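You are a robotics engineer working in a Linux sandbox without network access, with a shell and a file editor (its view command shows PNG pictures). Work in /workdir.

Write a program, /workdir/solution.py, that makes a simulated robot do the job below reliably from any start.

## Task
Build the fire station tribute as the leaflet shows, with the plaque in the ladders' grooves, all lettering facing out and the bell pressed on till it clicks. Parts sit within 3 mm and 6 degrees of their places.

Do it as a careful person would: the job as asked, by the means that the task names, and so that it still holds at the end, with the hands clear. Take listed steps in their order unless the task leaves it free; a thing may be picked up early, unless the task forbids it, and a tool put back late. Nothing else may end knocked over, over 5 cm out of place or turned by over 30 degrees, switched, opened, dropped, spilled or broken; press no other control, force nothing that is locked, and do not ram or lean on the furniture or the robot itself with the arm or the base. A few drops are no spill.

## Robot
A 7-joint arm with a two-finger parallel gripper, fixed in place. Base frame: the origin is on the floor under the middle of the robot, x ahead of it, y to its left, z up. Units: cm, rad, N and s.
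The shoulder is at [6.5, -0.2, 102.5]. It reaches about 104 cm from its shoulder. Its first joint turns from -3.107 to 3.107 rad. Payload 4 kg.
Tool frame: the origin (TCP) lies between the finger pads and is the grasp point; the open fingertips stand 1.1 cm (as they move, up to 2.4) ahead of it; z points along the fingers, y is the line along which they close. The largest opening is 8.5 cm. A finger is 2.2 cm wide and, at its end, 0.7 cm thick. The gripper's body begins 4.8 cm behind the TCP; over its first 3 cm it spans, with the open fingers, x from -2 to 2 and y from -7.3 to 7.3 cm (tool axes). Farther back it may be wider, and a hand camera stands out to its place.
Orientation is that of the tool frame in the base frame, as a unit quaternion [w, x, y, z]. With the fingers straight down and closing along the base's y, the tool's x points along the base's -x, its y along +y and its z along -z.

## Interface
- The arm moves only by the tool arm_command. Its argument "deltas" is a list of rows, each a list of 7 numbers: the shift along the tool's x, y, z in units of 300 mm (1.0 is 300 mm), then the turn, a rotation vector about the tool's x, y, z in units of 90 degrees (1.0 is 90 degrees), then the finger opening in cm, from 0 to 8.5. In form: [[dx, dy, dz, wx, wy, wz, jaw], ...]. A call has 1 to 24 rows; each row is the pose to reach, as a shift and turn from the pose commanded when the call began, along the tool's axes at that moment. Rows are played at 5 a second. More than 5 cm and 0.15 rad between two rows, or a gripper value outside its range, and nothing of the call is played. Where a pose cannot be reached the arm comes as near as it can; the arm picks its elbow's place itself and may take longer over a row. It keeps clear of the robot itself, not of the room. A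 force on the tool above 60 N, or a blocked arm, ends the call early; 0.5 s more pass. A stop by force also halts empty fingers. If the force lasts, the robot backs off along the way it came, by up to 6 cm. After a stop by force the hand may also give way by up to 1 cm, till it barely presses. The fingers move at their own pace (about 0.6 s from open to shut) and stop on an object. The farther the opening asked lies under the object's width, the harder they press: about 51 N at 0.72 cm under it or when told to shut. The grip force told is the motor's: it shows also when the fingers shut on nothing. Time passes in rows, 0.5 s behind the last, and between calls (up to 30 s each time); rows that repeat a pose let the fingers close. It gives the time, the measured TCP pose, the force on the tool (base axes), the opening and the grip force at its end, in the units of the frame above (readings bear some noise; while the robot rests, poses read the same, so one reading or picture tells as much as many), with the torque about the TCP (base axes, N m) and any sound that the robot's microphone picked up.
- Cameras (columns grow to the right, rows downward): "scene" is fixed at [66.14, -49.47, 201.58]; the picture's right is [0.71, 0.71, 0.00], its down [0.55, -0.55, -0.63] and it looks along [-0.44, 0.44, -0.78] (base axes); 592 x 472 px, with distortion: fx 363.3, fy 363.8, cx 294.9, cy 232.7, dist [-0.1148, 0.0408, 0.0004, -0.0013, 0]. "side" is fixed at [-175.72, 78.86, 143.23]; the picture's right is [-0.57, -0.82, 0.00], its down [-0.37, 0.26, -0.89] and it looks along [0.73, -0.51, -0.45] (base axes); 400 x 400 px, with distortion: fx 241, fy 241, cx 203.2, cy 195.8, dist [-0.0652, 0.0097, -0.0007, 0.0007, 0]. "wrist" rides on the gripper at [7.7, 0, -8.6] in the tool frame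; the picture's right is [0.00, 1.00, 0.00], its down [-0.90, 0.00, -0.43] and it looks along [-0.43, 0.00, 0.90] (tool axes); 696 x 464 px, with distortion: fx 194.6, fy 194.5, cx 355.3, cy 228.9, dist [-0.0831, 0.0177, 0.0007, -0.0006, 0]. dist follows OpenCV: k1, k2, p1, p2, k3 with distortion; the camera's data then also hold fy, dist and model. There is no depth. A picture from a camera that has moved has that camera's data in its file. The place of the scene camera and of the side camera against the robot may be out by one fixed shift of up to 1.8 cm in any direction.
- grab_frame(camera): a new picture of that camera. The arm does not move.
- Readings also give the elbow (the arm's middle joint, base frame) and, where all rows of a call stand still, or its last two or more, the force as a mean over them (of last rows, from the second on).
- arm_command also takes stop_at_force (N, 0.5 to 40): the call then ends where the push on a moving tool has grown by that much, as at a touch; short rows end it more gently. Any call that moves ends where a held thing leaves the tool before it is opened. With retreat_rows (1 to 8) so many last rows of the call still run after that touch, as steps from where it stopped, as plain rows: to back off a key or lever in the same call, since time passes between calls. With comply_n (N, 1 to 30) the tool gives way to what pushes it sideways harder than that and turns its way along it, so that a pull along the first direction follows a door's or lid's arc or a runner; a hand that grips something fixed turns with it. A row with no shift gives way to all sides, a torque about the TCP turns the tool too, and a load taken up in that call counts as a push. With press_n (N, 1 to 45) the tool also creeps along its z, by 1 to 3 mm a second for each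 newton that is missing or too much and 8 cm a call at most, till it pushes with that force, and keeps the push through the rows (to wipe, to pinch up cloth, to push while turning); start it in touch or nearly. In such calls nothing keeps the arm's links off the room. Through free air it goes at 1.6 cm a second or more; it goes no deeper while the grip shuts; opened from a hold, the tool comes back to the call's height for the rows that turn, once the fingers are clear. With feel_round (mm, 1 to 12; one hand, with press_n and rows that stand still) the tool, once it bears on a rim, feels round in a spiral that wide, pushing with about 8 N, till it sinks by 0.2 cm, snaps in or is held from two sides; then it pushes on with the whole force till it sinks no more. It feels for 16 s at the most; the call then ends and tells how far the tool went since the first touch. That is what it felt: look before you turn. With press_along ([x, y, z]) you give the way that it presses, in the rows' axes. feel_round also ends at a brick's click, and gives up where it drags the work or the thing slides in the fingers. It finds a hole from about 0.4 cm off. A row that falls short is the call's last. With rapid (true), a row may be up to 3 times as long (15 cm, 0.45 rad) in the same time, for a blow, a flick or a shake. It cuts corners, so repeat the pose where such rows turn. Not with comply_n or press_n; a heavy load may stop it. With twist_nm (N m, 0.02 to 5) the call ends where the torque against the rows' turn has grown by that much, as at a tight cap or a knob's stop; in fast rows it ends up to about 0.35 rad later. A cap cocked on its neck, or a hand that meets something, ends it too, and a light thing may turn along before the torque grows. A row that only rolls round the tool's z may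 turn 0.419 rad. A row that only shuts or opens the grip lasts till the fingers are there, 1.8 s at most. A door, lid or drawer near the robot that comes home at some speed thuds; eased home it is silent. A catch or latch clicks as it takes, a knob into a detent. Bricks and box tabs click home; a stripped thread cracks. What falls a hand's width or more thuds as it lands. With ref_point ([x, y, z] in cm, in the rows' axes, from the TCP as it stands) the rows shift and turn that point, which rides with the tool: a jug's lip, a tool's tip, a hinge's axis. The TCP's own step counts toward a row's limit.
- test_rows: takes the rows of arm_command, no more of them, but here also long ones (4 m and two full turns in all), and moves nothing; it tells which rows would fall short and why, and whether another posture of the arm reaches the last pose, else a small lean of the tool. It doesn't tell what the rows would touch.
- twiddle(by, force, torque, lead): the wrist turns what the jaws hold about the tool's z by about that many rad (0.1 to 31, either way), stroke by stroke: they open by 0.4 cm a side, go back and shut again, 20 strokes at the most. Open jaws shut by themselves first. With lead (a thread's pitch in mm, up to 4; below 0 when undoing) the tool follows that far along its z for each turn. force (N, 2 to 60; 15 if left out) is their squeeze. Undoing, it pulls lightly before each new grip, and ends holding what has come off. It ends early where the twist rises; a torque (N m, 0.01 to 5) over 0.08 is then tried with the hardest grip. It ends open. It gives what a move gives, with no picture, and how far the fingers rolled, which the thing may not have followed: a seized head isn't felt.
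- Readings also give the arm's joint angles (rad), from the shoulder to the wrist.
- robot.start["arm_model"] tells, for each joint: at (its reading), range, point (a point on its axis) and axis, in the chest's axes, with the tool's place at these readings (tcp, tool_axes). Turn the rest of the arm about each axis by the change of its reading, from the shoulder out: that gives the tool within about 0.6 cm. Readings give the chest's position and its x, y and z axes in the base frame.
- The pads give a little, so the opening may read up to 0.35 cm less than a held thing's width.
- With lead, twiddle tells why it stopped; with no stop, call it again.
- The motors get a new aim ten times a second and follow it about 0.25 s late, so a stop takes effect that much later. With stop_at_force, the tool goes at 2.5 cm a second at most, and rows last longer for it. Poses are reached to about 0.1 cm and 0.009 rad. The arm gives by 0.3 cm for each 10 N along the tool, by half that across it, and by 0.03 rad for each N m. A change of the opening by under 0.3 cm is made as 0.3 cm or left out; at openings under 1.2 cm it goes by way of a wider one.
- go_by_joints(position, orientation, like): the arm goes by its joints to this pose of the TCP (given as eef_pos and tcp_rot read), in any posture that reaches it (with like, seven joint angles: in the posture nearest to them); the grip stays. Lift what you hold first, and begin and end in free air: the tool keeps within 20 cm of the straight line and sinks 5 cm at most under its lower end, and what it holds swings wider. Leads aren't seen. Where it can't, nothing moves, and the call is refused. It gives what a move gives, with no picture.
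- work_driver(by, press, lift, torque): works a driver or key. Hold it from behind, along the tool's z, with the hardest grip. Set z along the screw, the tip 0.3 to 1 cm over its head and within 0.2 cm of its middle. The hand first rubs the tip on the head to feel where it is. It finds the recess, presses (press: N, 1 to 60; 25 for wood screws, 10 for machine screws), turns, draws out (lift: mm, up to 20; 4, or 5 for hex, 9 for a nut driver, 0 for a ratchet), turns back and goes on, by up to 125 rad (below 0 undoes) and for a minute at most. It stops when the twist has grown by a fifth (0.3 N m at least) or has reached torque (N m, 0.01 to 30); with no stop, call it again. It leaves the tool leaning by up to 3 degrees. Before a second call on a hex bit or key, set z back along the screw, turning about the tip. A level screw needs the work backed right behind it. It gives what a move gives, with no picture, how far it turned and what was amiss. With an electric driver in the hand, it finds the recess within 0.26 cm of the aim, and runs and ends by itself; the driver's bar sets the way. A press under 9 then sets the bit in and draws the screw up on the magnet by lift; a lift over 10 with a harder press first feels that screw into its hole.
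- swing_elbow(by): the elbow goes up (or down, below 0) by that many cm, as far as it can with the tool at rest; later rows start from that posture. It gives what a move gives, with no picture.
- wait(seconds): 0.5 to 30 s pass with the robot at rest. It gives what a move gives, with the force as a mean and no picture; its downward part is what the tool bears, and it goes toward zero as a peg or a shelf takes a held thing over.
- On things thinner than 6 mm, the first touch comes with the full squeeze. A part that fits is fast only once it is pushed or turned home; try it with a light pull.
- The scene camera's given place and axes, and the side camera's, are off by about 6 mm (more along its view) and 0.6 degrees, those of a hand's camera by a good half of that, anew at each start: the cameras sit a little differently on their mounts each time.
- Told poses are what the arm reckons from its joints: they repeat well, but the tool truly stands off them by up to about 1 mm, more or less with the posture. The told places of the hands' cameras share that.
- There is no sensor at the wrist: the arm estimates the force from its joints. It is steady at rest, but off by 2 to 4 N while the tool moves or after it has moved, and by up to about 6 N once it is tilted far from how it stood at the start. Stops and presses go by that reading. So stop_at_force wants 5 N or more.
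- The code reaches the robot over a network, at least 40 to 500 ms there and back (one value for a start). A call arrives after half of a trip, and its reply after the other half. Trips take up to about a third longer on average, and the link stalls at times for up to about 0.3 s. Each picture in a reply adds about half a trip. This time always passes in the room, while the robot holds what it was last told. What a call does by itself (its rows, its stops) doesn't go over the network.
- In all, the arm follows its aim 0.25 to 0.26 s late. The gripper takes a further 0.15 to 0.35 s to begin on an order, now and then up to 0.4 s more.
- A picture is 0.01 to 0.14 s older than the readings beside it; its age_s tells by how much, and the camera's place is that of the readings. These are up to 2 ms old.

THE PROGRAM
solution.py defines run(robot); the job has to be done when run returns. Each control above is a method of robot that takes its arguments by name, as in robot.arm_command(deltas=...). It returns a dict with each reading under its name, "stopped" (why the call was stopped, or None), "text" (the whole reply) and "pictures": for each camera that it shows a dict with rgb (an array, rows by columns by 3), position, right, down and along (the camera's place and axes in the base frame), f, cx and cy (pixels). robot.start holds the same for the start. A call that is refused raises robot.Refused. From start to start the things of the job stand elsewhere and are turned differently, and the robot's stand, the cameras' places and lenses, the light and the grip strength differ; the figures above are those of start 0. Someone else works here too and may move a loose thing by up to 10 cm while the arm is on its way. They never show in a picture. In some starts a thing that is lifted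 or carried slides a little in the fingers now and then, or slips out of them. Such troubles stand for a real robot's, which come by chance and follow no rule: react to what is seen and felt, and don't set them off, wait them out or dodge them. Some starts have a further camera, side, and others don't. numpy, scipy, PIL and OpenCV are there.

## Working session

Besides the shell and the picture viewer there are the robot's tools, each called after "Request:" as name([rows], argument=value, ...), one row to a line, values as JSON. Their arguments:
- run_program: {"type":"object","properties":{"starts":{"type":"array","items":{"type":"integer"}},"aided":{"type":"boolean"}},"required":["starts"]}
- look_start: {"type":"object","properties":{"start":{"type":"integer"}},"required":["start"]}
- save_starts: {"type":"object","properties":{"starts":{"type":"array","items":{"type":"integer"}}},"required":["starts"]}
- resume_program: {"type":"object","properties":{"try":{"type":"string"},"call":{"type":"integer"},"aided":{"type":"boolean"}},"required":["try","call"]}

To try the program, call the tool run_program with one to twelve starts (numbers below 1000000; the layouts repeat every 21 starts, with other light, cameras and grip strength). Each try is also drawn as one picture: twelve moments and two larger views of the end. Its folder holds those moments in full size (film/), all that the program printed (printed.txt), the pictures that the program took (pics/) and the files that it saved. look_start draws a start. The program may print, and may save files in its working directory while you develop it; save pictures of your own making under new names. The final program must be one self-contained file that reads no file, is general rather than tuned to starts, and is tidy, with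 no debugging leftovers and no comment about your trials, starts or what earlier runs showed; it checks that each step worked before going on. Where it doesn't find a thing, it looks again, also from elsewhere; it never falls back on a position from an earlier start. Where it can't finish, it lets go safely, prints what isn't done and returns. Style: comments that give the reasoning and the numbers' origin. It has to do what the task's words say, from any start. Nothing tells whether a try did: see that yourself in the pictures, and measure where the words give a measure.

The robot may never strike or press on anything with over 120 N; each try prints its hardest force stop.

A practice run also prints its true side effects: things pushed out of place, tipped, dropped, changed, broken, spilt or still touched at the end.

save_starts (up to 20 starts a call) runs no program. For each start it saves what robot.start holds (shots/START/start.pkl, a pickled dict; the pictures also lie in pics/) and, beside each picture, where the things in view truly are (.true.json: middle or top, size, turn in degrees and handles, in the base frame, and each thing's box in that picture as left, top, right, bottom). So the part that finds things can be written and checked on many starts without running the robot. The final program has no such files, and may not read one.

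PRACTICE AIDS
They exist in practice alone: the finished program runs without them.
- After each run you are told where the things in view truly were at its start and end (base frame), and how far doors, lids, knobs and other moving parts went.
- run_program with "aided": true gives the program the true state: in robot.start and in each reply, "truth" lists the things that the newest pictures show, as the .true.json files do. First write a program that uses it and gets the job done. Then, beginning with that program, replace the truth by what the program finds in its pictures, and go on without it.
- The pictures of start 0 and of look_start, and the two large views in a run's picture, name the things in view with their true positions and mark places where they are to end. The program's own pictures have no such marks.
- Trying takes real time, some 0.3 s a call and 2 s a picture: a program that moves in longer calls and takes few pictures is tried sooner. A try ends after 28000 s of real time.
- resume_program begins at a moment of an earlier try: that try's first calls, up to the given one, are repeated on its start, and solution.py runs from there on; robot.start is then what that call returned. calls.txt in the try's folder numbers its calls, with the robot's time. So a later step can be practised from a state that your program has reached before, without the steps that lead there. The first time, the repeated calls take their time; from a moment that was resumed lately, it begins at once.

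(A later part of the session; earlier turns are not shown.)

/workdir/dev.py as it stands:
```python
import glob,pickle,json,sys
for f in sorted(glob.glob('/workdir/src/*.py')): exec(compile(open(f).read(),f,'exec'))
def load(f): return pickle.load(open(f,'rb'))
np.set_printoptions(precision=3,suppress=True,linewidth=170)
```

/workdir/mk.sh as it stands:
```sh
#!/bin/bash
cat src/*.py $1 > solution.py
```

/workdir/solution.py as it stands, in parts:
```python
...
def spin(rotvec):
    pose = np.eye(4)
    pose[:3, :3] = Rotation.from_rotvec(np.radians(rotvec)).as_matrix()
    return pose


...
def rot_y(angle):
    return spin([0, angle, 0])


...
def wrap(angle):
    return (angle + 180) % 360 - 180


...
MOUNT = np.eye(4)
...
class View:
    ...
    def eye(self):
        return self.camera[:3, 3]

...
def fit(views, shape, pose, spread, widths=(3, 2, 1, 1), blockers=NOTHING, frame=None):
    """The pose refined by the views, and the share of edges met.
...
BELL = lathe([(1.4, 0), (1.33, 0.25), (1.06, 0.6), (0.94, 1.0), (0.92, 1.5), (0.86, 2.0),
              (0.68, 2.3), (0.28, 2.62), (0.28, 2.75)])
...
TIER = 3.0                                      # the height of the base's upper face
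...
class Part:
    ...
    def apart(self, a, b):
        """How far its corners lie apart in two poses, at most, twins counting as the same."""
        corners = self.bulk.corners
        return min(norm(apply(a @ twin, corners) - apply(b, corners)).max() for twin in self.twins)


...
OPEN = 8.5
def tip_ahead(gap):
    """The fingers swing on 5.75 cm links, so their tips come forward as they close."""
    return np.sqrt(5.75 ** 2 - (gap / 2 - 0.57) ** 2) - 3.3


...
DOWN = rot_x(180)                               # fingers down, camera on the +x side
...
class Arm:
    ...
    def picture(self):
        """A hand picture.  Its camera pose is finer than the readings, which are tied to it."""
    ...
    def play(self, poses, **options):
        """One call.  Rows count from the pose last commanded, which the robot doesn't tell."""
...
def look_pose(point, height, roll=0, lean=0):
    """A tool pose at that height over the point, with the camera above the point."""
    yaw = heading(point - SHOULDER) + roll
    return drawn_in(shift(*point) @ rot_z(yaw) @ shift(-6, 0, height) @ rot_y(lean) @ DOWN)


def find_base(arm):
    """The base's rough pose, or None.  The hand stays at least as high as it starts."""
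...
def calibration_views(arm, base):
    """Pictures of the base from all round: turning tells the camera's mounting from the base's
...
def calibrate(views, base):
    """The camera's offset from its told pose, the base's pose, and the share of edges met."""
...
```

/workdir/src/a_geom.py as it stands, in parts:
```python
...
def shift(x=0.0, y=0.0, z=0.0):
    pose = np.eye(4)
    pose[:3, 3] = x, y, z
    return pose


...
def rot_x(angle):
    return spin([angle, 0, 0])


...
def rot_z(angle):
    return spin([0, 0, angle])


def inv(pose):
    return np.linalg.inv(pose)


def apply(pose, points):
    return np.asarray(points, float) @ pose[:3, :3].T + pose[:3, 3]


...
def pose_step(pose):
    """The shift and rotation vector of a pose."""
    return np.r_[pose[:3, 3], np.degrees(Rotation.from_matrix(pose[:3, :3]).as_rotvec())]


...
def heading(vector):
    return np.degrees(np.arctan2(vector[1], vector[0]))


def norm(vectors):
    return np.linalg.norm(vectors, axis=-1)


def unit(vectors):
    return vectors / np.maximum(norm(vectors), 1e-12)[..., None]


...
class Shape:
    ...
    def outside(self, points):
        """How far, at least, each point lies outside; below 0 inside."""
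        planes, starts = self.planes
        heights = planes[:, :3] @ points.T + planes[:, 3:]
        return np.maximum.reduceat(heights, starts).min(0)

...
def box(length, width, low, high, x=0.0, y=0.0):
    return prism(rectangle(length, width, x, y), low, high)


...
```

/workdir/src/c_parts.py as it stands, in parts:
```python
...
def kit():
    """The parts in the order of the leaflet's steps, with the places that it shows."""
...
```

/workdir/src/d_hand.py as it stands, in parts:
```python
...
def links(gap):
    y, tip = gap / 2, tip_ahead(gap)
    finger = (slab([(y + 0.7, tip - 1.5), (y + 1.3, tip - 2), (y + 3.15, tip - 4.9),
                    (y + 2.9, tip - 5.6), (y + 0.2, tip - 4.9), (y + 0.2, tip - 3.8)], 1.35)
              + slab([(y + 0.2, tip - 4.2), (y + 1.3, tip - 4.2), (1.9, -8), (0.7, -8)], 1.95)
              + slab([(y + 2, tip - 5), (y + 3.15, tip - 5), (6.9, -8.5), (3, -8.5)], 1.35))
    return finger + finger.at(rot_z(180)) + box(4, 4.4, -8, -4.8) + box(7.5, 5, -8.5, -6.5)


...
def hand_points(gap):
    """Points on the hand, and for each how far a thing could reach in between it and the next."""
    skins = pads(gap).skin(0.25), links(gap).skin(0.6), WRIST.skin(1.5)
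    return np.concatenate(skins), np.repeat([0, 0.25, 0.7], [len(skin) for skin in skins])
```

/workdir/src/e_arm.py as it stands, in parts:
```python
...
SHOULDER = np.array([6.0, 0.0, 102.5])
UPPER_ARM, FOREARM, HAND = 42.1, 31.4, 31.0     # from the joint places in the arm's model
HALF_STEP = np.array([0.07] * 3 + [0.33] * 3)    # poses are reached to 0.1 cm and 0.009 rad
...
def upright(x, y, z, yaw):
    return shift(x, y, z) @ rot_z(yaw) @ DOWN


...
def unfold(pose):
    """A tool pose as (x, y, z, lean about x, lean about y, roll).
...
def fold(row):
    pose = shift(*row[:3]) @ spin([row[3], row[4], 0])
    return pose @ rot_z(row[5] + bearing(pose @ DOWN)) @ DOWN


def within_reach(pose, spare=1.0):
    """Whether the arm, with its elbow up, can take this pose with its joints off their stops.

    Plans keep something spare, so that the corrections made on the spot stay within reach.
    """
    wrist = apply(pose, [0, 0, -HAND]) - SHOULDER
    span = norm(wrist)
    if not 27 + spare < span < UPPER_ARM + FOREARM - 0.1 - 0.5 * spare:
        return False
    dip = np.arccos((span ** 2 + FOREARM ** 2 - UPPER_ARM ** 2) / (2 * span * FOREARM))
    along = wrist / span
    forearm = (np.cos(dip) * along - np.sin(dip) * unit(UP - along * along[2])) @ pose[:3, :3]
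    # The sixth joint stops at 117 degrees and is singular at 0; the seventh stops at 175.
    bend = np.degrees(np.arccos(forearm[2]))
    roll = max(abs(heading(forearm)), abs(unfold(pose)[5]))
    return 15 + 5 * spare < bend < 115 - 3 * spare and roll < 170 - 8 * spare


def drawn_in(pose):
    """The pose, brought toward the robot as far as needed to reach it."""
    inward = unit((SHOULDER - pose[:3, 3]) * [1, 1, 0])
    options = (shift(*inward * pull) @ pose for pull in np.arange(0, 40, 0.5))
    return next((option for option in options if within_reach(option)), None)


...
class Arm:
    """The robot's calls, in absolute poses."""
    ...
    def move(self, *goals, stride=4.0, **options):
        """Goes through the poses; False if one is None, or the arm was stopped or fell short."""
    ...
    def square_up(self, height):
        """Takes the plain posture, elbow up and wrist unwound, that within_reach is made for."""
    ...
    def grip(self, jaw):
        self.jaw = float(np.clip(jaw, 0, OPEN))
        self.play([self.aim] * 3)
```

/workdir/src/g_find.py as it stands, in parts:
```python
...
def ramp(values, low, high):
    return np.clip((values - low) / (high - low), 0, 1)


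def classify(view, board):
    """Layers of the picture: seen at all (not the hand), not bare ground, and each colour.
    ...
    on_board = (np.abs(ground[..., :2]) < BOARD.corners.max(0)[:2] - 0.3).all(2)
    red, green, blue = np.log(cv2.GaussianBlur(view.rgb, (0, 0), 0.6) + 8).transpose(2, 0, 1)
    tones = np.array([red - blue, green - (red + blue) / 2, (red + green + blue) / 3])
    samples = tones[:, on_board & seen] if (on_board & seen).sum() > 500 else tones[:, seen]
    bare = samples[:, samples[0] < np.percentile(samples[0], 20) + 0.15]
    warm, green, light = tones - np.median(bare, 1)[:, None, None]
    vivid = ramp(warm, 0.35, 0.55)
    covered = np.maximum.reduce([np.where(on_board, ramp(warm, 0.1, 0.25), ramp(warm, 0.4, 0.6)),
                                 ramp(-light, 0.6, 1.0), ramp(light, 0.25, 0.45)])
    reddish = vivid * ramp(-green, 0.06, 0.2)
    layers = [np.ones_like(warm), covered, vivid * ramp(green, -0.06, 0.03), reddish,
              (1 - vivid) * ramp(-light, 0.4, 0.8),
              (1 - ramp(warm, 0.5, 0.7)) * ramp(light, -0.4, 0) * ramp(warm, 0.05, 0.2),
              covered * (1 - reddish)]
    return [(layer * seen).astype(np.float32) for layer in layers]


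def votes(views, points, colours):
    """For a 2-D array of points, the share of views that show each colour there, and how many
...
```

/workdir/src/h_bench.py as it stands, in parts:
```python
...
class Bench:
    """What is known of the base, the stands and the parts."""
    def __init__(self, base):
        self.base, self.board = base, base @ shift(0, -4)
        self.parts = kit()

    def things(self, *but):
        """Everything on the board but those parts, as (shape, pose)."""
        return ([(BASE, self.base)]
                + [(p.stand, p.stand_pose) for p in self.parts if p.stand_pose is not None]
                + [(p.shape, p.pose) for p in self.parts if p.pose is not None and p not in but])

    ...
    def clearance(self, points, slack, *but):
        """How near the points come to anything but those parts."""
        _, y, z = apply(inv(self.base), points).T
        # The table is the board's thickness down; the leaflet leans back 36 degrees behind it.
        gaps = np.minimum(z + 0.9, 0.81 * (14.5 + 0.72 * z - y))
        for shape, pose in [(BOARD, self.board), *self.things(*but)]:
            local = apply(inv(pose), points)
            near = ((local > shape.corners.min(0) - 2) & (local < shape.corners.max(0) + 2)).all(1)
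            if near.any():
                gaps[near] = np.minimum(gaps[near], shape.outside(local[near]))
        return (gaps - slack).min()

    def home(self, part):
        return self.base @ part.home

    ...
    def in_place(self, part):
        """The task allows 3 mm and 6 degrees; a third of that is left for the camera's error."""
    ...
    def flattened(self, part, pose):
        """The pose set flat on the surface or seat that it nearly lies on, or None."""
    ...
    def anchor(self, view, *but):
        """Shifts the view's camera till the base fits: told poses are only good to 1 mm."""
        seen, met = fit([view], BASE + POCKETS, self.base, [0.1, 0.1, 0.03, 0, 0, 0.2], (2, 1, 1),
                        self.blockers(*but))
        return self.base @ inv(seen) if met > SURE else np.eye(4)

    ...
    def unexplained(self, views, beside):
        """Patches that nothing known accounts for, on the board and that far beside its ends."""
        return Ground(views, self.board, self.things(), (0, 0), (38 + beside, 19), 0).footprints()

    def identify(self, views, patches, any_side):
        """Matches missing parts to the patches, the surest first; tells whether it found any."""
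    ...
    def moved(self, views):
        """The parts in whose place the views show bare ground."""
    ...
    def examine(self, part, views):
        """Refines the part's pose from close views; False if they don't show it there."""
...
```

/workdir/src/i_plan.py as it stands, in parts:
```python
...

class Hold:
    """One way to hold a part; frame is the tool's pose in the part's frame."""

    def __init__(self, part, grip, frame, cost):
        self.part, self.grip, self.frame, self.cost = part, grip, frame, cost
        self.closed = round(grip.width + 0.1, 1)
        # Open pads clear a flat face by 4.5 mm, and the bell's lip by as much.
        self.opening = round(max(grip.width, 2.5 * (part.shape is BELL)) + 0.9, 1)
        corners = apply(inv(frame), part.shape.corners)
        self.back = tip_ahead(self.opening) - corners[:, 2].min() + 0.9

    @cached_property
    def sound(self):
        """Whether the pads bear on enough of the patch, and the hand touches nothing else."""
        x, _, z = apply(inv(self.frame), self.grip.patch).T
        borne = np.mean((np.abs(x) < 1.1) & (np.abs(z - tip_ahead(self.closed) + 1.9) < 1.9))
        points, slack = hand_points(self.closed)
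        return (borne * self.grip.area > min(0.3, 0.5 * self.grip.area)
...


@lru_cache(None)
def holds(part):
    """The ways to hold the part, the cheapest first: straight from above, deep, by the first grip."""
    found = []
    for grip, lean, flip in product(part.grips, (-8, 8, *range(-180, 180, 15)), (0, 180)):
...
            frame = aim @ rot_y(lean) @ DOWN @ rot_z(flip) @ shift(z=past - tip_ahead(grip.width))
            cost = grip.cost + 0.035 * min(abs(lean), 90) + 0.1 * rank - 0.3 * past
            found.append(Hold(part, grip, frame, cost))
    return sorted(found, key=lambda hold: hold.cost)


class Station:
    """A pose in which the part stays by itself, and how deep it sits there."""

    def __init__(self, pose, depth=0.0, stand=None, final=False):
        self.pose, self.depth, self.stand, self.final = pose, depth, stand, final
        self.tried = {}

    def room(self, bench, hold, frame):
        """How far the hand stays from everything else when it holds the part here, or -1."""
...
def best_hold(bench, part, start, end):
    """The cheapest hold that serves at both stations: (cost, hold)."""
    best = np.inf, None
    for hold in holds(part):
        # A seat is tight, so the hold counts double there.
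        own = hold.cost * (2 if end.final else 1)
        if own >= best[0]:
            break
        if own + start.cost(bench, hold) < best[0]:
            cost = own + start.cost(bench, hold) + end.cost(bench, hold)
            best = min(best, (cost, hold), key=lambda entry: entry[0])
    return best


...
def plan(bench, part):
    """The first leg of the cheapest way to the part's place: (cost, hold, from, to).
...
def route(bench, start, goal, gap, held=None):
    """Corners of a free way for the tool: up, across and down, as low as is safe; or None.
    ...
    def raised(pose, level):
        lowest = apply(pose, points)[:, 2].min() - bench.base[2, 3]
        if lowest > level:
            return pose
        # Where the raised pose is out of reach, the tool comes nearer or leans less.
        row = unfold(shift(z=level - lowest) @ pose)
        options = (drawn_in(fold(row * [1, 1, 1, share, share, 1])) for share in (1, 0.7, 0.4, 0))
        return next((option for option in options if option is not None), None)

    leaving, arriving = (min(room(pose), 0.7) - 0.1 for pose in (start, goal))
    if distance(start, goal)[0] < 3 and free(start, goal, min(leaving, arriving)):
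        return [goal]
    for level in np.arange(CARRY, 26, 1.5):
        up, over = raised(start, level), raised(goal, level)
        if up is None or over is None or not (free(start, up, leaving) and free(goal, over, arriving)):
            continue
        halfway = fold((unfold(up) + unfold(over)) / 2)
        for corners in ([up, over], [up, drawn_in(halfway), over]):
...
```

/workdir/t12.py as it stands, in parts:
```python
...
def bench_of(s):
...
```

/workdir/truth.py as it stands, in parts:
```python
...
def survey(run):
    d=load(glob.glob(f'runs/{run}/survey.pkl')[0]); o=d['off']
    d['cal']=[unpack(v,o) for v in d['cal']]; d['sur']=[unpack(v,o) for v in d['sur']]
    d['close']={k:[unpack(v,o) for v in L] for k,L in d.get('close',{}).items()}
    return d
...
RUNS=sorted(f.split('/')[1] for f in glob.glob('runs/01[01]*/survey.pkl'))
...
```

```bash
cd /workdir; python - <<'E'
s=open('src/d_hand.py').read()
s=s.replace("box(7.5, 5, -8.5, -6.5)","box(7.5, 5, -8.5, -7.8)")
open('src/d_hand.py','w').write(s)
s=open('src/h_bench.py').read()
s=s.replace('''        self.parts = kit()
''','''        self.parts = kit()
        # The leaflet's left end, right end and foot; till it is measured, all behind the board.
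        self.leaflet = -50, 50, 13.5
''')
s=s.replace('''        _, y, z = apply(inv(self.base), points).T
        # The table is the board's thickness down; the leaflet leans back 36 degrees behind it.
        gaps = np.minimum(z + 0.9, 0.81 * (14.5 + 0.72 * z - y))
''','''        (x, y, z), (left, right, foot) = apply(inv(self.base), points).T, self.leaflet
        # The table lies the board's thickness down, and the leaflet leans back by 36 degrees.
        gaps = np.minimum(z + 0.9, np.maximum.reduce(
            [0.81 * (foot - y) + 0.58 * (z + 0.6), left - x, x - right]))
''')
s=s.replace('''    def home(self, part):''','''    def measure_leaflet(self, views):
        """The paper is the one wide patch on the table behind the board."""
        x, y = np.meshgrid(np.arange(-50, 50, 0.5), np.arange(13.5, 22, 0.25))
        table = apply(self.base, np.stack([x, y, np.full_like(x, -0.9)], -1))
        paper = (votes(views, table, ["any"])[0][0] > 0.6).astype(np.uint8)
        paper = cv2.morphologyEx(paper, cv2.MORPH_OPEN, np.ones((5, 17), np.uint8)) > 0
        if paper.any(0).sum() * 0.5 > 30:
            # It may stand a little askew, so its top can reach 2.5 cm beyond its foot's ends.
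            self.leaflet = x[paper].min() - 2.5, x[paper].max() + 2.5, y[paper].min()

    def home(self, part):''')
open('src/h_bench.py','w').write(s)
s=open('t12.py').read()
s=s.replace("used=[]\n","used=[]; b.leaflet=(-24,24,14.2)\n",1)
open('t12.py','w').write(s)
E
python - <<'E'
from truth import *
for r in RUNS:
    d=survey(r); b=Bench(d['base']); V=d['sur']
    for v in V: v.layers=classify(v,b.board)
    b.measure_leaflet(V); t=[t for t in d['truth'] if 'leaflet' in t['name']][0]
    print(r,b.leaflet,apply(inv(b.base),t['centre']).round(1),t['yaw']+45)
E
(timeout 560 python t12.py 0 2 3 4 5 7 8 9 > /tmp/a.txt 2>&1 &  timeout 560 python t12.py 11 12 13 14 15 16 17 18 19 > /tmp/b.txt 2>&1; wait); cat /tmp/a.txt /tmp/b.txt
```

```text
010_start2 (np.float64(-24.5), np.float64(20.5), np.float64(17.5)) [-2.8 27.7 12.5] 5.0
011_start10 (np.float64(-10.5), np.float64(25.5), np.float64(16.0)) [ 3.5 25.4 12.5] 0.0
011_start13 (np.float64(-17.5), np.float64(27.5), np.float64(16.25)) [ 3.8 26.2 12.4] 4.0
011_start15 (np.float64(-27.0), np.float64(19.5), np.float64(16.75)) [-3.6 26.6 12.5] -3.0
011_start17 (-50, 50, 13.5) [ 5.3 27.  12.5] -1.0
011_start24 (np.float64(-8.0), np.float64(27.0), np.float64(16.75)) [ 5.1 25.7 12.5] 5.0
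011_start39 (-50, 50, 13.5) [ 6.5 25.2 12.5] -3.0
011_start5 (np.float64(-21.0), np.float64(22.5), np.float64(14.5)) [ 0.7 23.8 12.4] -1.0
== 0
  hydrant [w2.44 tip3.4 l8/8 c0.3 2s]
  right ladder [w1 tip7.6 l8/8 c-0.1 0s]
== 2
  digit 4 [w3.4 tip0.9 l29/8 c3.0 1s NOROUTE1 NOROUTE2] [w3.4 tip0.6 l0/0 c-0.2 0s]
  hydrant [w2.44 tip3.4 l8/8 c0.5 1s]
  right ladder [w1 tip7.6 l8/8 c-0.1 0s]
== 3
  digit 4 [w2.5 tip0.9 l31/8 c3.5 1s NOROUTE1 NOROUTE2] [w3.4 tip0.6 l0/0 c-0.1 0s]
  left ladder [w2.2 tip6.0 l8/8 c1.1 0s]
  right ladder [w2.2 tip7.6 l15/15 c2.5 2s] [w1 tip7.6 l0/0 c-0.6 0s]
== 4
== 5
  digit 4 [w3.4 tip0.9 l15/15 c1.3 1s]
== 7
== 8
  left ladder [w2.2 tip7.6 l15/15 c1.2 0s]
  right ladder [w2.2 tip7.8 l30/30 c3.8 2s] [w1 tip4.6 l0/0 c-0.2 0s]
  plaque NOPLAN
  bell [w1.86 tip0.9 l8/8 c0.3 5s]
== 9
== 11
== 12
  right ladder [w1 tip7.6 l8/8 c-0.1 0s]
== 13
== 14
== 15
  digit 4 [w3.4 tip0.9 l45/45 c4.7 2s] [w3.4 tip0.6 l0/0 c-0.1 0s]
  hydrant [w2.44 tip3.4 l15/15 c0.8 1s]
== 16
  digit 2 [w2.4 tip0.6 l8/8 c3.0 1s] [w3.4 tip0.6 l0/0 c-0.1 0s]
  right ladder [w1 tip7.6 l8/8 c-0.1 0s]
== 17
== 18
  digit 2 [w3.4 tip0.9 l8/8 c0.5 0s]
  digit 4 NOPLAN
  right ladder [w1 tip7.6 l8/8 c-0.1 0s]
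== 19
  left ladder [w1 tip7.6 l8/8 c0.1 1s]
  right ladder [w2.2 tip6.0 l8/8 c1.2 0s]
```

```bash
cd /workdir; python - <<'E'
s=open('src/g_find.py').read()
s=s.replace('''                                 ramp(-light, 0.6, 1.0), ramp(light, 0.25, 0.45)])''','''                                 ramp(-light, 0.6, 1.0), ramp(light, 0.25, 0.45),
                                 ramp(view.rgb.min(2), 215, 240)])''')
open('src/g_find.py','w').write(s)
s=open('src/h_bench.py').read()
s=s.replace('''        if paper.any(0).sum() * 0.5 > 30:
            # It may stand a little askew, so its top can reach 2.5 cm beyond its foot's ends.
            self.leaflet = x[paper].min() - 2.5, x[paper].max() + 2.5, y[paper].min()
''','''        if paper.any(0).sum() * 0.5 > 25:
            # Shade may hide an end, so the sheet is given an A3 page's 42 cm from either.
            left, right = x[paper].min(), x[paper].max()
            self.leaflet = min(left, right - 42) - 1, max(right, left + 42) + 1, y[paper].min() - 1
''')
open('src/h_bench.py','w').write(s)
E
python - <<'E'
from truth import *
for r in RUNS:
    d=survey(r); b=Bench(d['base']); V=d['sur']
    for v in V: v.layers=classify(v,b.board)
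    b.measure_leaflet(V); t=[t for t in d['truth'] if 'leaflet' in t['name']][0]
    print(r,np.array(b.leaflet),apply(inv(b.base),t['centre']).round(1),t['yaw']+45)
E
cat > exp4.py <<'E'


def run(robot):
    np.set_printoptions(precision=1,suppress=True,linewidth=170)
    arm=Arm(robot); arm.square_up(110)
    def rep(tag,goal):
        ok=arm.move(goal); w=apply(goal,[0,0,-HAND])-SHOULDER
        print(tag,ok,round(norm(w),2),within_reach(goal,0),pose_step(inv(goal)@arm.pose).round(2).tolist(),arm.joints,arm.force,arm.stopped)
    # far reach, in free air to the right of the table
    for span in (71,72.5,73,73.3,73.45,73.7):
        r=np.sqrt(span**2-30**2)
        rep('far',upright(*(apply(rot_z(38),[r,0,0])+SHOULDER)[:2],102.5+30-31,38+90))
    rep('mid',upright(45,40,100,40))
    for z,l in ((96,(28,-7)),(92,(28,-7)),(92,(32,-30)),(96,(32,-30)),(96,(10,-30)),(96,(40,0))):
        rep('near',fold([24.5,38.5,z,*l,-82]))
    rep('mid',upright(45,40,100,40))
E
./mk.sh exp4.py
```

```text
010_start2 [-25.   21.   16.5] [-2.8 27.7 12.5] 5.0
011_start10 [-20.  35.  15.] [ 3.5 25.4 12.5] 0.0
011_start13 [-18.    28.    15.25] [ 3.8 26.2 12.4] 4.0
011_start15 [-26.    18.5   15.75] [-3.6 26.6 12.5] -3.0
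011_start17 [-17.   28.5  16.5] [ 5.3 27.  12.5] -1.0
011_start24 [-18.5   30.    14.75] [ 5.1 25.7 12.5] 5.0
011_start39 [-16.5  29.5  14.5] [ 6.5 25.2 12.5] -3.0
011_start5 [-23.   24.5  13.5] [ 0.7 23.8 12.4] -1.0
```

Request:
run_program(starts=[2])

```text
start 2: the program ran to its end; ended at 45 s after 16 calls; force stops 0; side effects: none; picture: runs/013_start2/film.png
truly, at the start (base frame, cm): black name plate middle [33.8, 62.8, 76.4], turned -45.0 degrees; gold name plate middle [23.9, 52.9, 76.4], turned -45.0 degrees; white name plate middle [28.8, 57.8, 76.4], turned -45.0 degrees; gold number two block middle [19.1, 59.8, 75.6], turned 109.0 degrees; gold number four block middle [24.7, 40.6, 75.3], turned -28.0 degrees; grooved model ladder middle [64.9, 37.3, 79.7], turned -45.0 degrees; grooved model ladder middle [70.2, 32.0, 79.7], turned -45.0 degrees; finished plaque middle [61.4, 28.2, 78.6], turned -45.0 degrees; red top beam middle [44.6, 31.1, 75.9], turned -70.0 degrees; yellow model hydrant middle [32.8, 71.8, 77.6], turned -147.0 degrees; gold model bell middle [55.5, 18.0, 76.3], turned 95.0 degrees; blue project board middle [46.2, 43.4, 75.1], turned -45.0 degrees; large red hexagon base middle [49.0, 46.2, 76.4], turned -45.0 degrees
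truly, at the end (base frame, cm): black name plate middle [33.8, 62.8, 76.4], turned -45.0 degrees; gold name plate middle [23.9, 52.9, 76.4], turned -45.0 degrees; white name plate middle [28.8, 57.8, 76.4], turned -45.0 degrees; gold number two block middle [19.1, 59.8, 75.6], turned 109.0 degrees; gold number four block middle [24.7, 40.6, 75.3], turned -28.0 degrees; grooved model ladder middle [64.9, 37.3, 79.7], turned -45.0 degrees; grooved model ladder middle [70.2, 32.0, 79.7], turned -45.0 degrees; finished plaque middle [61.4, 28.2, 78.6], turned -45.0 degrees; red top beam middle [44.6, 31.1, 75.9], turned -70.0 degrees; yellow model hydrant middle [32.8, 71.8, 77.6], turned -147.0 degrees; gold model bell middle [55.5, 18.0, 76.3], turned 95.0 degrees; large red hexagon base middle [49.0, 46.2, 76.4], turned -45.0 degrees; blue project board middle [46.2, 43.4, 75.1], turned -45.0 degrees; leaflet middle [66.7, 67.7, 87.3], turned -40.0 degrees
far True 71.0 True [-0.12, 0.05, -0.03, -0.1, 0.05, 0.46] [ 33.7  53.  -17.   30.   13.6  97.9  85.3] [ 0.6 -0.4  0.4] None
far True 72.5 True [-0.04, 0.02, -0.05, -0.1, 0.05, 0.46] [ 35.4  58.  -16.2  19.   14.1 103.5  86.7] [-0.5 -0.6 -0.1] None
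far True 73.0 True [-0.06, 0.03, -0.03, -0.1, 0.05, -0.05] [ 36.1  60.4 -15.9  13.6  14.4 106.4  88. ] [-1.5  0.3 -0.4] None
far True 73.3 True [-0.05, 0.07, -0.02, -0.1, 0.05, -0.05] [ 36.8  62.6 -15.5   8.5  14.6 109.1  88.8] [-0.8 -0.7  0.6] None
far True 73.45 False [-0.0, -0.01, -0.01, -0.1, 0.05, -0.05] [ 37.1  63.4 -15.4   6.6  14.6 110.1  89.1] [-0.3  0.9 -0.2] None
far True 73.7 False [-0.06, -0.04, -0.01, -0.26, -0.0, -0.05] [ 37.7  65.6 -15.    1.4  14.8 112.7  89.9] [ 0.1 -0.3  0.4] None
mid True 62.72 True [0.04, 0.07, -0.05, 0.07, 0.15, 0.12] [43.1 36.4 -4.6 63.6  2.7 80.  -7.4] [0.1 0.  0.1] None
near True 34.97 True [0.08, -0.02, 0.03, 0.25, -0.02, -0.19] [ 53.9   7.   -4.2 125.6 -23.1  21.1 -61.9] [-1.4  0.5  1. ] None
near True 32.76 False [0.04, -0.07, -0.0, 0.25, -0.02, -0.19] [ 49.6  12.2  -9.7 129.5 -31.2  12.3 -53.1] [-3.3  0.7  1. ] None
near True 26.0 False [0.03, -0.09, 0.03, 0.23, 0.16, 0.15] [ 89.9  14.8  11.5 142.3 -52.8 -24.6 -24.4] [-1.   0.1  0.5] None
near True 28.05 False [0.07, -0.0, 0.06, 0.09, 0.19, 0.23] [ 60.8   8.6 -21.4 137.7 -80.  -26.5   5.6] [-2.2 -0.2 -0.5] None
near True 38.96 True [0.04, -0.03, 0.04, 0.08, 0.07, 0.12] [  59.1   16.8  -31.4  117.2 -126.5  -50.3   57.6] [-1.3 -0.1 -0.5] None
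near True 31.38 True [0.09, -0.08, 0.01, 0.21, -0.09, 0.23] [ -12.4   25.6  -74.1  130.7 -168.9   -7.8   79.8] [-2.2  1.2 -0.7] None
mid True 62.72 True [0.01, 0.03, -0.04, 0.32, 0.12, 0.23] [  18.1   52.6  -71.9   62.4 -131.   -93.3  144.1] [0.1 0.2 0.1] None
```

```bash
cd /workdir; python - <<'E'
s=open('src/e_arm.py').read()
s=s.replace("UPPER_ARM, FOREARM, HAND = 42.1, 31.4, 31.0 ","UPPER_ARM, FOREARM, HAND = 42.2, 31.5, 31.0 ")
s=s.replace("UPPER_ARM + FOREARM - 0.1 - 0.5 * spare","UPPER_ARM + FOREARM - 0.1 - 0.35 * spare")
s=s.replace('''    roll = max(abs(heading(forearm)), abs(unfold(pose)[5]))
    return 15 + 5 * spare < bend < 115 - 3 * spare and roll < 170 - 8 * spare
''','''    roll, last = unfold(pose)[5], heading(forearm)
    return (15 + 5 * spare < bend < 115 - 3 * spare and abs(last - roll) < 75 - 5 * spare
            and max(abs(roll), abs(last)) < 170 - 8 * spare)
''')
s=s.replace('''    """The pose, brought toward the robot as far as needed to reach it."""
    inward = unit((SHOULDER - pose[:3, 3]) * [1, 1, 0])
    options = (shift(*inward * pull) @ pose for pull in np.arange(0, 40, 0.5))
    return next((option for option in options if within_reach(option)), None)
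''','''    """The nearest pose within reach, found by moving in or out and by leaning less; or None."""
    row, inward = unfold(pose), unit(SHOULDER[:2] - pose[:2, 3])
    changes = sorted(product(np.arange(-12, 30, 0.75), (1, 0.7, 0.4, 0)),
                     key=lambda change: abs(change[0]) + 8 * (1 - change[1]))
    options = (fold(np.r_[row[:2] + pull * inward, row[2], share * row[3:5], row[5]])
               for pull, share in changes)
    return next(filter(within_reach, options), None)
''')
open('src/e_arm.py','w').write(s)
s=open('src/i_plan.py').read()
a=s.index("        if lowest > level:"); b=s.index("    leaving, arriving")
s=s[:a]+"        return pose if lowest > level else drawn_in(shift(z=level - lowest) @ pose)\n\n"+s[b:]
open('src/i_plan.py','w').write(s)
E
(timeout 560 python t12.py 2 3 8  > /tmp/a.txt 2>&1 &  python - <<'E'
from t12 import *
for s,k in ((18,4),(15,4)):
    b=bench_of(s); p=b.parts[k]; rows=[]
    for cant in (0,-6,6,-12,12):
      for h in holds(p):
        tool=p.pose@h.frame@shift(z=2)@rot_x(cant)@shift(z=-2)
        if -tool[2,2]<.6 or not within_reach(tool) or not h.sound: continue
        pts,sl=hand_points(h.opening); P=apply(tool,pts)
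        cl=min((sh.outside(apply(inv(q),P))-sl).min() for sh,q in b.things(p))
        rows.append((round(cl,2),cant,h.grip.width,round(np.degrees(np.arccos(min(1,-tool[2,2])))),round(unfold(tool)[5]),round(b.clearance(P,sl,p),2)))
    seen=set(); print(s)
    for r in sorted(rows)[::-1]:
        if r[1:5] not in seen and len(seen)<12: seen.add(r[1:5]); print('   ',*r)
E
wait); cat /tmp/a.txt
```

```text
18
    0.61 12 2.5 12 -41 0.43
    -0.1 -12 3.4 12 42 -0.1
    -0.11 12 2.5 14 -42 -0.11
    -0.2 6 2.5 10 -45 -0.22
    -0.25 12 3.4 12 -138 -0.25
    -0.26 -12 2.5 12 139 -0.26
    -0.32 12 3.4 46 69 -0.32
    -0.32 -12 3.4 46 -111 -0.74
    -0.36 0 2.5 15 -49 -0.36
    -0.39 -6 3.4 10 46 -0.45
    -0.42 0 2.5 15 -50 -0.42
    -0.43 12 3.4 32 -131 -0.43
15
    0.31 -6 2.5 16 -34 0.31
    0.3 12 2.5 14 -23 0.28
    0.21 12 3.4 12 -120 0.21
    0.21 -12 3.4 12 60 0.21
    0.2 0 3.4 45 79 0.03
    0.2 0 3.4 45 -101 -0.58
    0.05 0 2.5 15 -30 0.05
    0.03 6 2.5 16 -27 -0.44
    -0.2 0 3.4 30 74 -0.2
    -0.2 0 3.4 30 -106 -0.2
    -0.3 -12 2.5 32 -42 -0.3
    -0.41 6 3.4 16 -114 -0.41
== 2
  digit 4 [w2.5 tip0.9 l8/30 c4.0 1s] [w3.4 tip0.6 l0/0 c-0.1 0s]
  hydrant [w2.44 tip3.4 l8/8 c0.3 1s]
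  right ladder [w1 tip7.6 l8/8 c-0.1 0s]
== 3
  digit 4 [w2.5 tip0.9 l15/30 c4.2 0s] [w3.4 tip0.6 l0/0 c-0.2 0s]
  left ladder [w2.2 tip6.0 l8/8 c0.9 1s]
  right ladder [w2.2 tip7.6 l15/15 c2.5 1s] [w1 tip7.6 l0/0 c-0.6 0s]
== 8
  left ladder [w2.2 tip7.6 l15/15 c1.2 0s]
  right ladder [w2.2 tip7.8 l30/30 c3.4 2s] [w1 tip7.6 l0/0 c-0.6 0s]
  bell [w1.86 tip0.9 l8/8 c0.3 2s]
```

```bash
cd /workdir; python - <<'E'
s=open('src/i_plan.py').read()
a=s.index('class Hold:'); b=s.index('class Station:')
s=s[:a]+'''class Hold:
    """One way to hold a part; frame is the tool's pose in the part's frame.

    A canted hold meets the faces a little aslant; it only serves to fetch a part out of a corner.
    """

    def __init__(self, part, grip, frame, cant, cost):
        self.part, self.grip, self.frame, self.canted, self.cost = part, grip, frame, cant != 0, cost
        self.closed = round(grip.width + 0.1 + 0.025 * abs(cant), 1)
        # Open pads clear a face by 4.5 mm, and the bell's lip by 3.
        self.opening = round(max(self.closed, 2.6 * (part.shape is BELL)) + 0.8, 1)

    @cached_property
    def back(self):
        """How far back along the tool the open fingers are clear of the part."""
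        return tip_ahead(self.opening) - apply(inv(self.frame), self.part.corners)[:, 2].min() + 0.9

    @cached_property
    def sound(self):
        """Whether the pads bear on enough of the patch, and the hand touches nothing else."""
        x, _, z = apply(inv(self.frame), self.grip.patch).T
        borne = np.mean((np.abs(x) < 1.1) & (np.abs(z - tip_ahead(self.closed) + 1.9) < 1.9))
        points, slack = hand_points(self.closed)
        return (borne * self.grip.area > min(0.3, 0.5 * self.grip.area)
                and (self.part.shape.outside(apply(self.frame, points)) - slack / 2).min() > 0)


@lru_cache(None)
def holds(part):
    """The ways to hold the part, the cheapest first: straight from above, deep, by the first grip."""
    slants = [(lean, 0) for lean in (-8, 8, *range(-180, 180, 15))]
    if part.size[2] < 2:
        slants += product((0, -8, 8, -15, 15), (-7, 7, -13, 13))
    found = []
    for grip, (lean, cant), flip in product(part.grips, slants, (0, 180)):
        turn = rot_y(lean) @ rot_x(cant) @ DOWN @ rot_z(flip)
        for (rank, aim), past in product(enumerate(grip.aims), np.arange(grip.deepest, -0.1, -0.25)):
            cost = grip.cost + 0.035 * min(abs(lean), 90) + 0.08 * abs(cant) + 0.1 * rank - 0.3 * past
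            found.append(Hold(part, grip, aim @ turn @ shift(z=past - tip_ahead(grip.width)), cant, cost))
    return sorted(found, key=lambda hold: hold.cost)


'''+s[b:]
s=s.replace('''        if own + start.cost(bench, hold) < best[0]:''','''        if not (hold.canted and end.depth) and own + start.cost(bench, hold) < best[0]:''')
open('src/i_plan.py','w').write(s)
E
cat > src/j_work.py <<'E'


# ---------------------------------------------------------------------------------------------
# The work
# ---------------------------------------------------------------------------------------------

ATTEMPTS = 10                                   # picks per part, those for turning it over included
SURVEY = ((0, -17), (-15, -17), (-32, -16), (-34, 4), (-14, 7), (14, 7), (34, 4), (32, -16),
          (15, -17))


class Stuck(Exception):
    """The job can't go on; the text tells why."""


class Worker:
    """Looks, picks and places.  held is the part in the fingers and its pose in the tool frame."""

    def __init__(self, arm, bench, offset):
        self.arm, self.bench, self.offset = arm, bench, offset
        self.held = None
        self.random = np.random.default_rng(0)

    # Going about and looking

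    def look(self):
        view = self.arm.picture()
        view.camera = view.told @ self.offset
        view.layers = classify(view, self.bench.board)
        return view

    def travel(self, goal):
        """Goes to the pose by a free way; False if there is none, or the arm didn't get there."""
        arm = self.arm
        gap = round(arm.gap if self.held else max(arm.gap, arm.jaw), 1)
        corners = route(self.bench, arm.aim, goal, min(gap, OPEN), self.held)
        return corners is not None and arm.move(*corners, stride=3.0)

    def look_from(self, eye, yaw):
        """A picture from above that point, as low as is safe, or None."""
        points, slack = hand_points(OPEN)
        for height in np.arange(11, 22, 1.5):
            pose = drawn_in(shift(*eye[:2], self.bench.base[2, 3] + height) @ rot_z(yaw)
                            @ shift(-MOUNT[0, 3]) @ DOWN)
            if pose is not None and self.bench.clearance(apply(pose, points), slack) > 1.2:
                return self.look() if self.travel(pose) else None
        return None

    def look_at(self, point, sides):
        """Pictures of the point from 11 cm to each of those sides (headings)."""
        views, outward = [], heading(point - SHOULDER)
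        rolls = [np.clip(wrap(side - outward), -140, 140) for side in sides]
        for roll in sorted(rolls, key=lambda roll: roll * np.sign(-unfold(self.arm.aim)[5] or 1)):
            view = self.look_from(point + apply(rot_z(outward + roll), [11, 0, 0]), outward + roll)
            if view is not None:
                views.append(view)
        return views

    def survey(self):
        """Looks over the whole board, and finds the parts that are missing or have moved."""
        arm, bench = self.arm, self.bench
        # Not everything is known now, so the hand stays over the height of the finished tribute.
        arm.move(drawn_in(shift(z=max(0, bench.base[2, 3] + 18 - arm.aim[2, 3])) @ arm.aim))
        arm.jaw = OPEN
        height, views = 15 if bench.parts[-2].pose is None or not bench.in_place(bench.parts[-2]) else 18, []
        for x, y in SURVEY:
            arm.move(look_pose(apply(bench.base, [x, y, 0]), height))
            views.append(self.look())
        bench.measure_leaflet(views)
        for part in bench.moved(views):
            part.pose = None
        while bench.identify(views, bench.unexplained(views, 1), False):
            pass
        for beside in (1, 9):
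            if any(part.pose is None for part in bench.parts):
                bench.identify(views, bench.unexplained(views, beside), True)

    def inspect(self, part):
        """Looks at the part from two sides, and checks that its neighbours are still there."""
        bench = self.bench
        if part.pose is None:
            return False
        self.arm.jaw = OPEN
        front = heading(-part.pose[:3, 1]) + 35
        views = self.look_at(part.centre, (front, front + 180))
        if norm(part.centre - bench.base[:3, 3]) < 15:
            for view in views:
                view.camera = bench.anchor(view) @ view.camera
        if not views or not bench.examine(part, views):
            part.pose = None
        for other in bench.moved(views):
            other.pose = None
        return part.pose is not None

    # Picking

    def settle(self, goal, point):
        """Brings a point of the tool frame sideways to where it is in the goal pose.

        The motors move in steps of about 1 mm and half a degree, more than the seats' play.  Each
        new approach ends at another place between the steps, so it is made till one ends well.
        """
        arm = self.arm
        for attempt in range(16):
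            wobble = self.random.uniform(-1, 1, 3) * [1.5, 1.5, 4]
            detour = [shift(z=0.7) @ goal @ spin(wobble)] if attempt else []
            if not arm.move(*detour, goal, stride=1.5):
                return False
            if norm((apply(arm.pose, point) - apply(goal, point))[:2]) < 0.025 + 0.003 * attempt:
                break
        return True

    def pick(self, hold, station):
        """Takes the part and lifts it free; False if it isn't in the fingers."""
        arm, bench, part = self.arm, self.bench, hold.part
        arm.jaw = hold.opening
        back = shift(z=-hold.back)
        if not self.travel(part.pose @ hold.frame @ back):
            return False
        # Seen from here, the errors of the arm's posture drop out.  It may also have been moved.
        view, blockers = self.look(), bench.blockers(part)
        flat = bench.flattened(part, part.pose) is not None
        pose, met = fit([view], part.shape, part.pose, np.array(LEVEL if flat else ANYHOW) / 4,
                        (4, 3, 2, 1), blockers, shift(*part.centre))
        trace("before", part, view=view, pose=pose, met=met)
        if met < 0.3 or part.apart(pose, part.pose) > 0.5:
            return False
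        part.pose, grasp = pose, pose @ hold.frame
        arm.move(grasp @ back, stride=1.5)
        if arm.move(grasp, stride=0.5, stop_at_force=8):
            arm.grip(0)
            trace("grip", part, gap=arm.gap, width=hold.grip.width)
            if -0.3 < arm.gap - hold.grip.width < (0.5 if hold.canted else 0.25):
                self.held = part, self.centred(hold, inv(arm.pose) @ part.pose)
                trace("gripped", part, view=self.look(), held=self.held[1])
                arm.move(shift(z=station.depth + 0.9) @ arm.aim, stride=0.8)
                part.pose = None
                return True
        arm.grip(hold.opening)
        arm.move(arm.aim @ back, stride=1.5)
        return False

    @staticmethod
    def centred(hold, pose):
        """The part's pose in the tool once the pads have pushed it to their middle and squared it."""
        if hold.canted:
            return pose
        spot = apply(inv(pose), [0, 0, tip_ahead(hold.closed) - 0.4])
        spot = apply(hold.grip.frame, apply(inv(hold.grip.frame), spot) * [1, 0, 1])
        across = pose[:3, :3] @ hold.grip.frame[:3, 1]
        turn = np.degrees(np.cross(across, [0, np.sign(across[1]), 0]))
        if hold.part.shape.faces and len(hold.part.grips) > 2:
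            turn = turn * 0
        x, _, z = apply(pose, spot)
        return shift(x, 0, z) @ spin(turn) @ shift(*-apply(pose, spot)) @ pose

    # Placing

    def release(self, hold):
        arm = self.arm
        part, pose = self.held
        arm.grip(hold.opening)
        part.pose, self.held = arm.pose @ pose, None
        arm.move(arm.aim @ shift(z=-hold.back), stride=1.5)

    def lower(self, seat):
        """Straight down from where the tool is to a touch; tells how high the part still is."""
        arm = self.arm

        def height():
            return (arm.pose @ self.held[1])[2, 3] - seat[2, 3]

        arm.move(shift(z=-height() - 0.15) @ arm.pose, stride=0.3, stop_at_force=6)
        trace("lower", self.held[0], height=height(), force=arm.force, stopped=arm.stopped,
              off=pose_step(inv(seat) @ arm.pose @ self.held[1]))
        return height()

    def place(self, hold, station):
        """Carries the part to the station and sets it in."""
        arm, bench, part = self.arm, self.bench, hold.part
        seat = station.pose
        if not self.travel(shift(z=station.depth + 0.9) @ seat @ inv(self.held[1])):
            raise Stuck(f"found no way to carry the {part.name}")
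        if arm.gap < hold.grip.width - 0.3:
            self.held = None
            return
        if not station.depth:
            self.lower(seat)
            return self.release(hold)
        view = self.look()
        if station.stand is None:
            seat = inv(bench.anchor(view)) @ seat
        trace("hover", part, view=view, held=self.held[1], seat=seat,
              shifted=pose_step(inv(station.pose) @ seat))
        for attempt in range(8):
            hop = shift(*self.random.normal(0, 0.03 * min(attempt, 3), 2))
            self.settle(hop @ shift(z=station.depth + 0.3) @ seat @ inv(self.held[1]), self.held[1][:3, 3])
            height = self.lower(seat)
            if height > 0.2 and attempt % 2 and part.home[2, 3] < TIER:
                arm.play([arm.aim] * 2, press_n=10, feel_round=3, press_along=list(-arm.pose[2, :3]))
                height = (arm.pose @ self.held[1])[2, 3] - seat[2, 3]
                trace("feel", part, height=height, off=pose_step(inv(seat) @ arm.pose @ self.held[1]))
            if height < 0.2:
                break
            arm.move(shift(z=station.depth + 0.4 - height) @ arm.pose, stride=0.8)
        if station.final and part.shape is BELL:
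            self.press()
        self.release(hold)

    def press(self):
        arm = self.arm
        start = arm.pose
        aim = start
        for step in range(7):
            aim = shift(*(start[:3, 3] - arm.pose[:3, 3])[:2], -0.25) @ aim
            arm.play([aim] * 4, loaded=True)
            trace("press", self.held[0], force=arm.force, heard=arm.heard, off=pose_step(inv(start) @ arm.pose))
            if arm.heard or arm.stopped:
                break
        arm.play([start] * 4)

    def build(self, part):
        """Brings one part to its place."""
        bench = self.bench
        for _ in range(ATTEMPTS):
            self.inspect(part)
            if any(other.pose is None for other in bench.parts):
                self.survey()
                continue
            trace("seen", part, pose=part.pose, off=pose_step(inv(bench.home(part)) @ part.pose))
            if bench.in_place(part):
                return
            _, hold, start, end = plan(bench, part)
            if hold is None:
                raise Stuck(f"found no way to take the {part.name}")
            if self.pick(hold, start):
                self.place(hold, end)
        raise Stuck(f"the {part.name} didn't go into its place")


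def run(robot):
    arm = Arm(robot)
    arm.square_up(110)
    base = find_base(arm)
    offset, base, met = calibrate(calibration_views(arm, base), base)
    bench = Bench(base)
    worker = Worker(arm, bench, offset)
    trace("start", None, worker=worker)
    worker.survey()
    for part in bench.parts:
        worker.build(part)
    arm.move(shift(z=5) @ arm.aim)
E
cat > rec.py <<'E'


# ---- development only: records the calls, and logs against the truth ----
import pickle, time, traceback
np.set_printoptions(precision=2, suppress=True, linewidth=200)
LOG, CALLS, STATE, TRUTH = [], [], {}, {}
KEYS = dict(zip([p.name for p in kit()], ['black name', 'gold name', 'white name', 'two', 'four', 'hydrant', 'ladder', 'ladder', 'finished', 'beam', 'bell']))


def true_of(part, near):
    c = [t for t in TRUTH.get('now', []) if KEYS[part.name] in t['name']]
    return min(c, key=lambda t: norm(np.array(t['centre']) - near)) if c else None


def trace(tag, part, view=None, worker=None, **k):
    if worker is not None:
        STATE['w'] = worker
    w = STATE.get('w')
    text = f"{len(CALLS):4d} {part.name if part else '':17s}{tag:8s}"
    pose = k.pop('pose', None)
    if 'held' in k:
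        pose = w.arm.pose @ k.pop('held')
    if view is not None and pose is not None:
        STATE.setdefault('views', []).append((len(CALLS), tag, part, view, pose)) if STATE.get('keep') else 0
    k.pop('seat', None)
    if pose is not None:
        c = apply(pose, part.middle); t = true_of(part, c)
        if t: text += f" err{c - t['centre']} yaw{wrap(heading(pose[:3, 0]) - t['yaw']):.0f} tilt{t['tilt']}"
    text += ' ' + ' '.join(f'{a}={round(float(b), 2) if isinstance(b, (float, np.floating)) else b}' for a, b in k.items())
    LOG.append(text)
    if STATE.get('echo'): print(text, flush=True)


class Recorder:
    def __init__(self, robot):
        self.robot, self.Refused, self.start = robot, robot.Refused, robot.start
        CALLS.append(('start', {}, self.pack(robot.start)))

    def pack(self, o):
        o = dict(o)
        if 'truth' in o:
            tr = o['truth']; tr = tr['things'] if isinstance(tr, dict) else tr
            if tr: TRUTH['now'] = tr
        if not STATE.get('keep'):
            o['pictures'] = {c: dict(p, rgb=cv2.imencode('.png', p['rgb'])[1]) for c, p in (o.get('pictures') or {}).items()}
        return o

    def __getattr__(self, name):
        def call(**k):
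            o = getattr(self.robot, name)(**k)
            CALLS.append((name, k, self.pack(o) if not STATE.get('keep') else (self.pack(o), None)[1]))
            if o.get('heard') or o.get('stopped') and 'stop_at_force' not in k:
                trace('event', None, heard=o.get('heard'), stopped=o.get('stopped'))
            return o
        return call


real_run = run


def run(robot):
    t = time.process_time()
    try:
        real_run(Recorder(robot))
    except Exception as e:
        LOG.append(traceback.format_exc()); print(repr(e))
    open('log.txt', 'w').write('\n'.join(LOG) + '\n')
    pickle.dump(CALLS, open('calls.pkl', 'wb'))
    print('cpu', round(time.process_time() - t))
E
./mk.sh rec.py; python -c "
exec(open('solution.py').read())"; timeout 300 python t12.py 15 18
```

```text
== 15
  digit 4 [w3.4 tip0.9 l13/13 c3.5 1s] [w3.4 tip0.6 l0/0 c-0.2 0s]
  hydrant [w2.44 tip3.4 l15/15 c0.8 1s]
== 18
  digit 2 [w3.4 tip0.9 l8/8 c0.5 0s]
  digit 4 [w2.5 tip0.9 l13/13 c3.9 1s] [w3.4 tip0.6 l0/0 c-0.1 0s]
  right ladder [w1 tip7.6 l8/8 c-0.1 0s]
```

Request:
run_program(starts=[6], aided=true)

```text
start 6: the program ran to its end; ended at 1077 s after 431 calls; force stops 0; side effects: none; picture: runs/014_start6/film.png
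truly, at the start (base frame, cm): black name plate middle [30.3, 52.2, 76.4], turned -45.0 degrees; gold name plate middle [20.4, 42.3, 76.4], turned -45.0 degrees; white name plate middle [25.3, 47.2, 76.4], turned -45.0 degrees; gold number two block middle [19.2, 54.1, 75.6], turned -128.0 degrees; gold number four block middle [32.9, 45.2, 75.6], turned -144.0 degrees; grooved model ladder middle [61.4, 26.7, 79.7], turned -45.0 degrees; grooved model ladder middle [66.7, 21.4, 79.7], turned -45.0 degrees; finished plaque middle [57.8, 17.5, 78.6], turned -45.0 degrees; red top beam middle [52.4, 9.3, 75.9], turned -105.0 degrees; yellow model hydrant middle [15.8, 48.6, 77.6], turned -177.0 degrees; gold model bell middle [62.4, 11.2, 76.3], turned 57.0 degrees
truly, at the end (base frame, cm): black name plate middle [38.2, 37.6, 76.9], turned -105.0 degrees; gold name plate middle [40.1, 30.2, 76.9], turned -45.0 degrees; white name plate middle [47.4, 28.3, 76.9], turned 15.0 degrees; gold number two block middle [41.3, 33.8, 78.2], turned -45.0 degrees; gold number four block middle [43.6, 31.4, 78.2], turned -45.0 degrees; grooved model ladder middle [61.4, 26.7, 79.7], turned -45.0 degrees; grooved model ladder middle [66.7, 21.4, 79.7], turned -45.0 degrees; finished plaque middle [57.8, 17.5, 78.6], turned -45.0 degrees; red top beam middle [52.4, 9.3, 75.9], turned -105.0 degrees; yellow model hydrant middle [15.8, 48.6, 77.6], turned -178.0 degrees; gold model bell middle [62.4, 11.2, 76.3], turned 57.0 degrees; blue project board middle [42.6, 32.7, 75.1], turned -45.0 degrees; large red hexagon base middle [45.5, 35.6, 76.4], turned -45.0 degrees
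Stuck("the digit 4 didn't go into its place")
cpu 229
```

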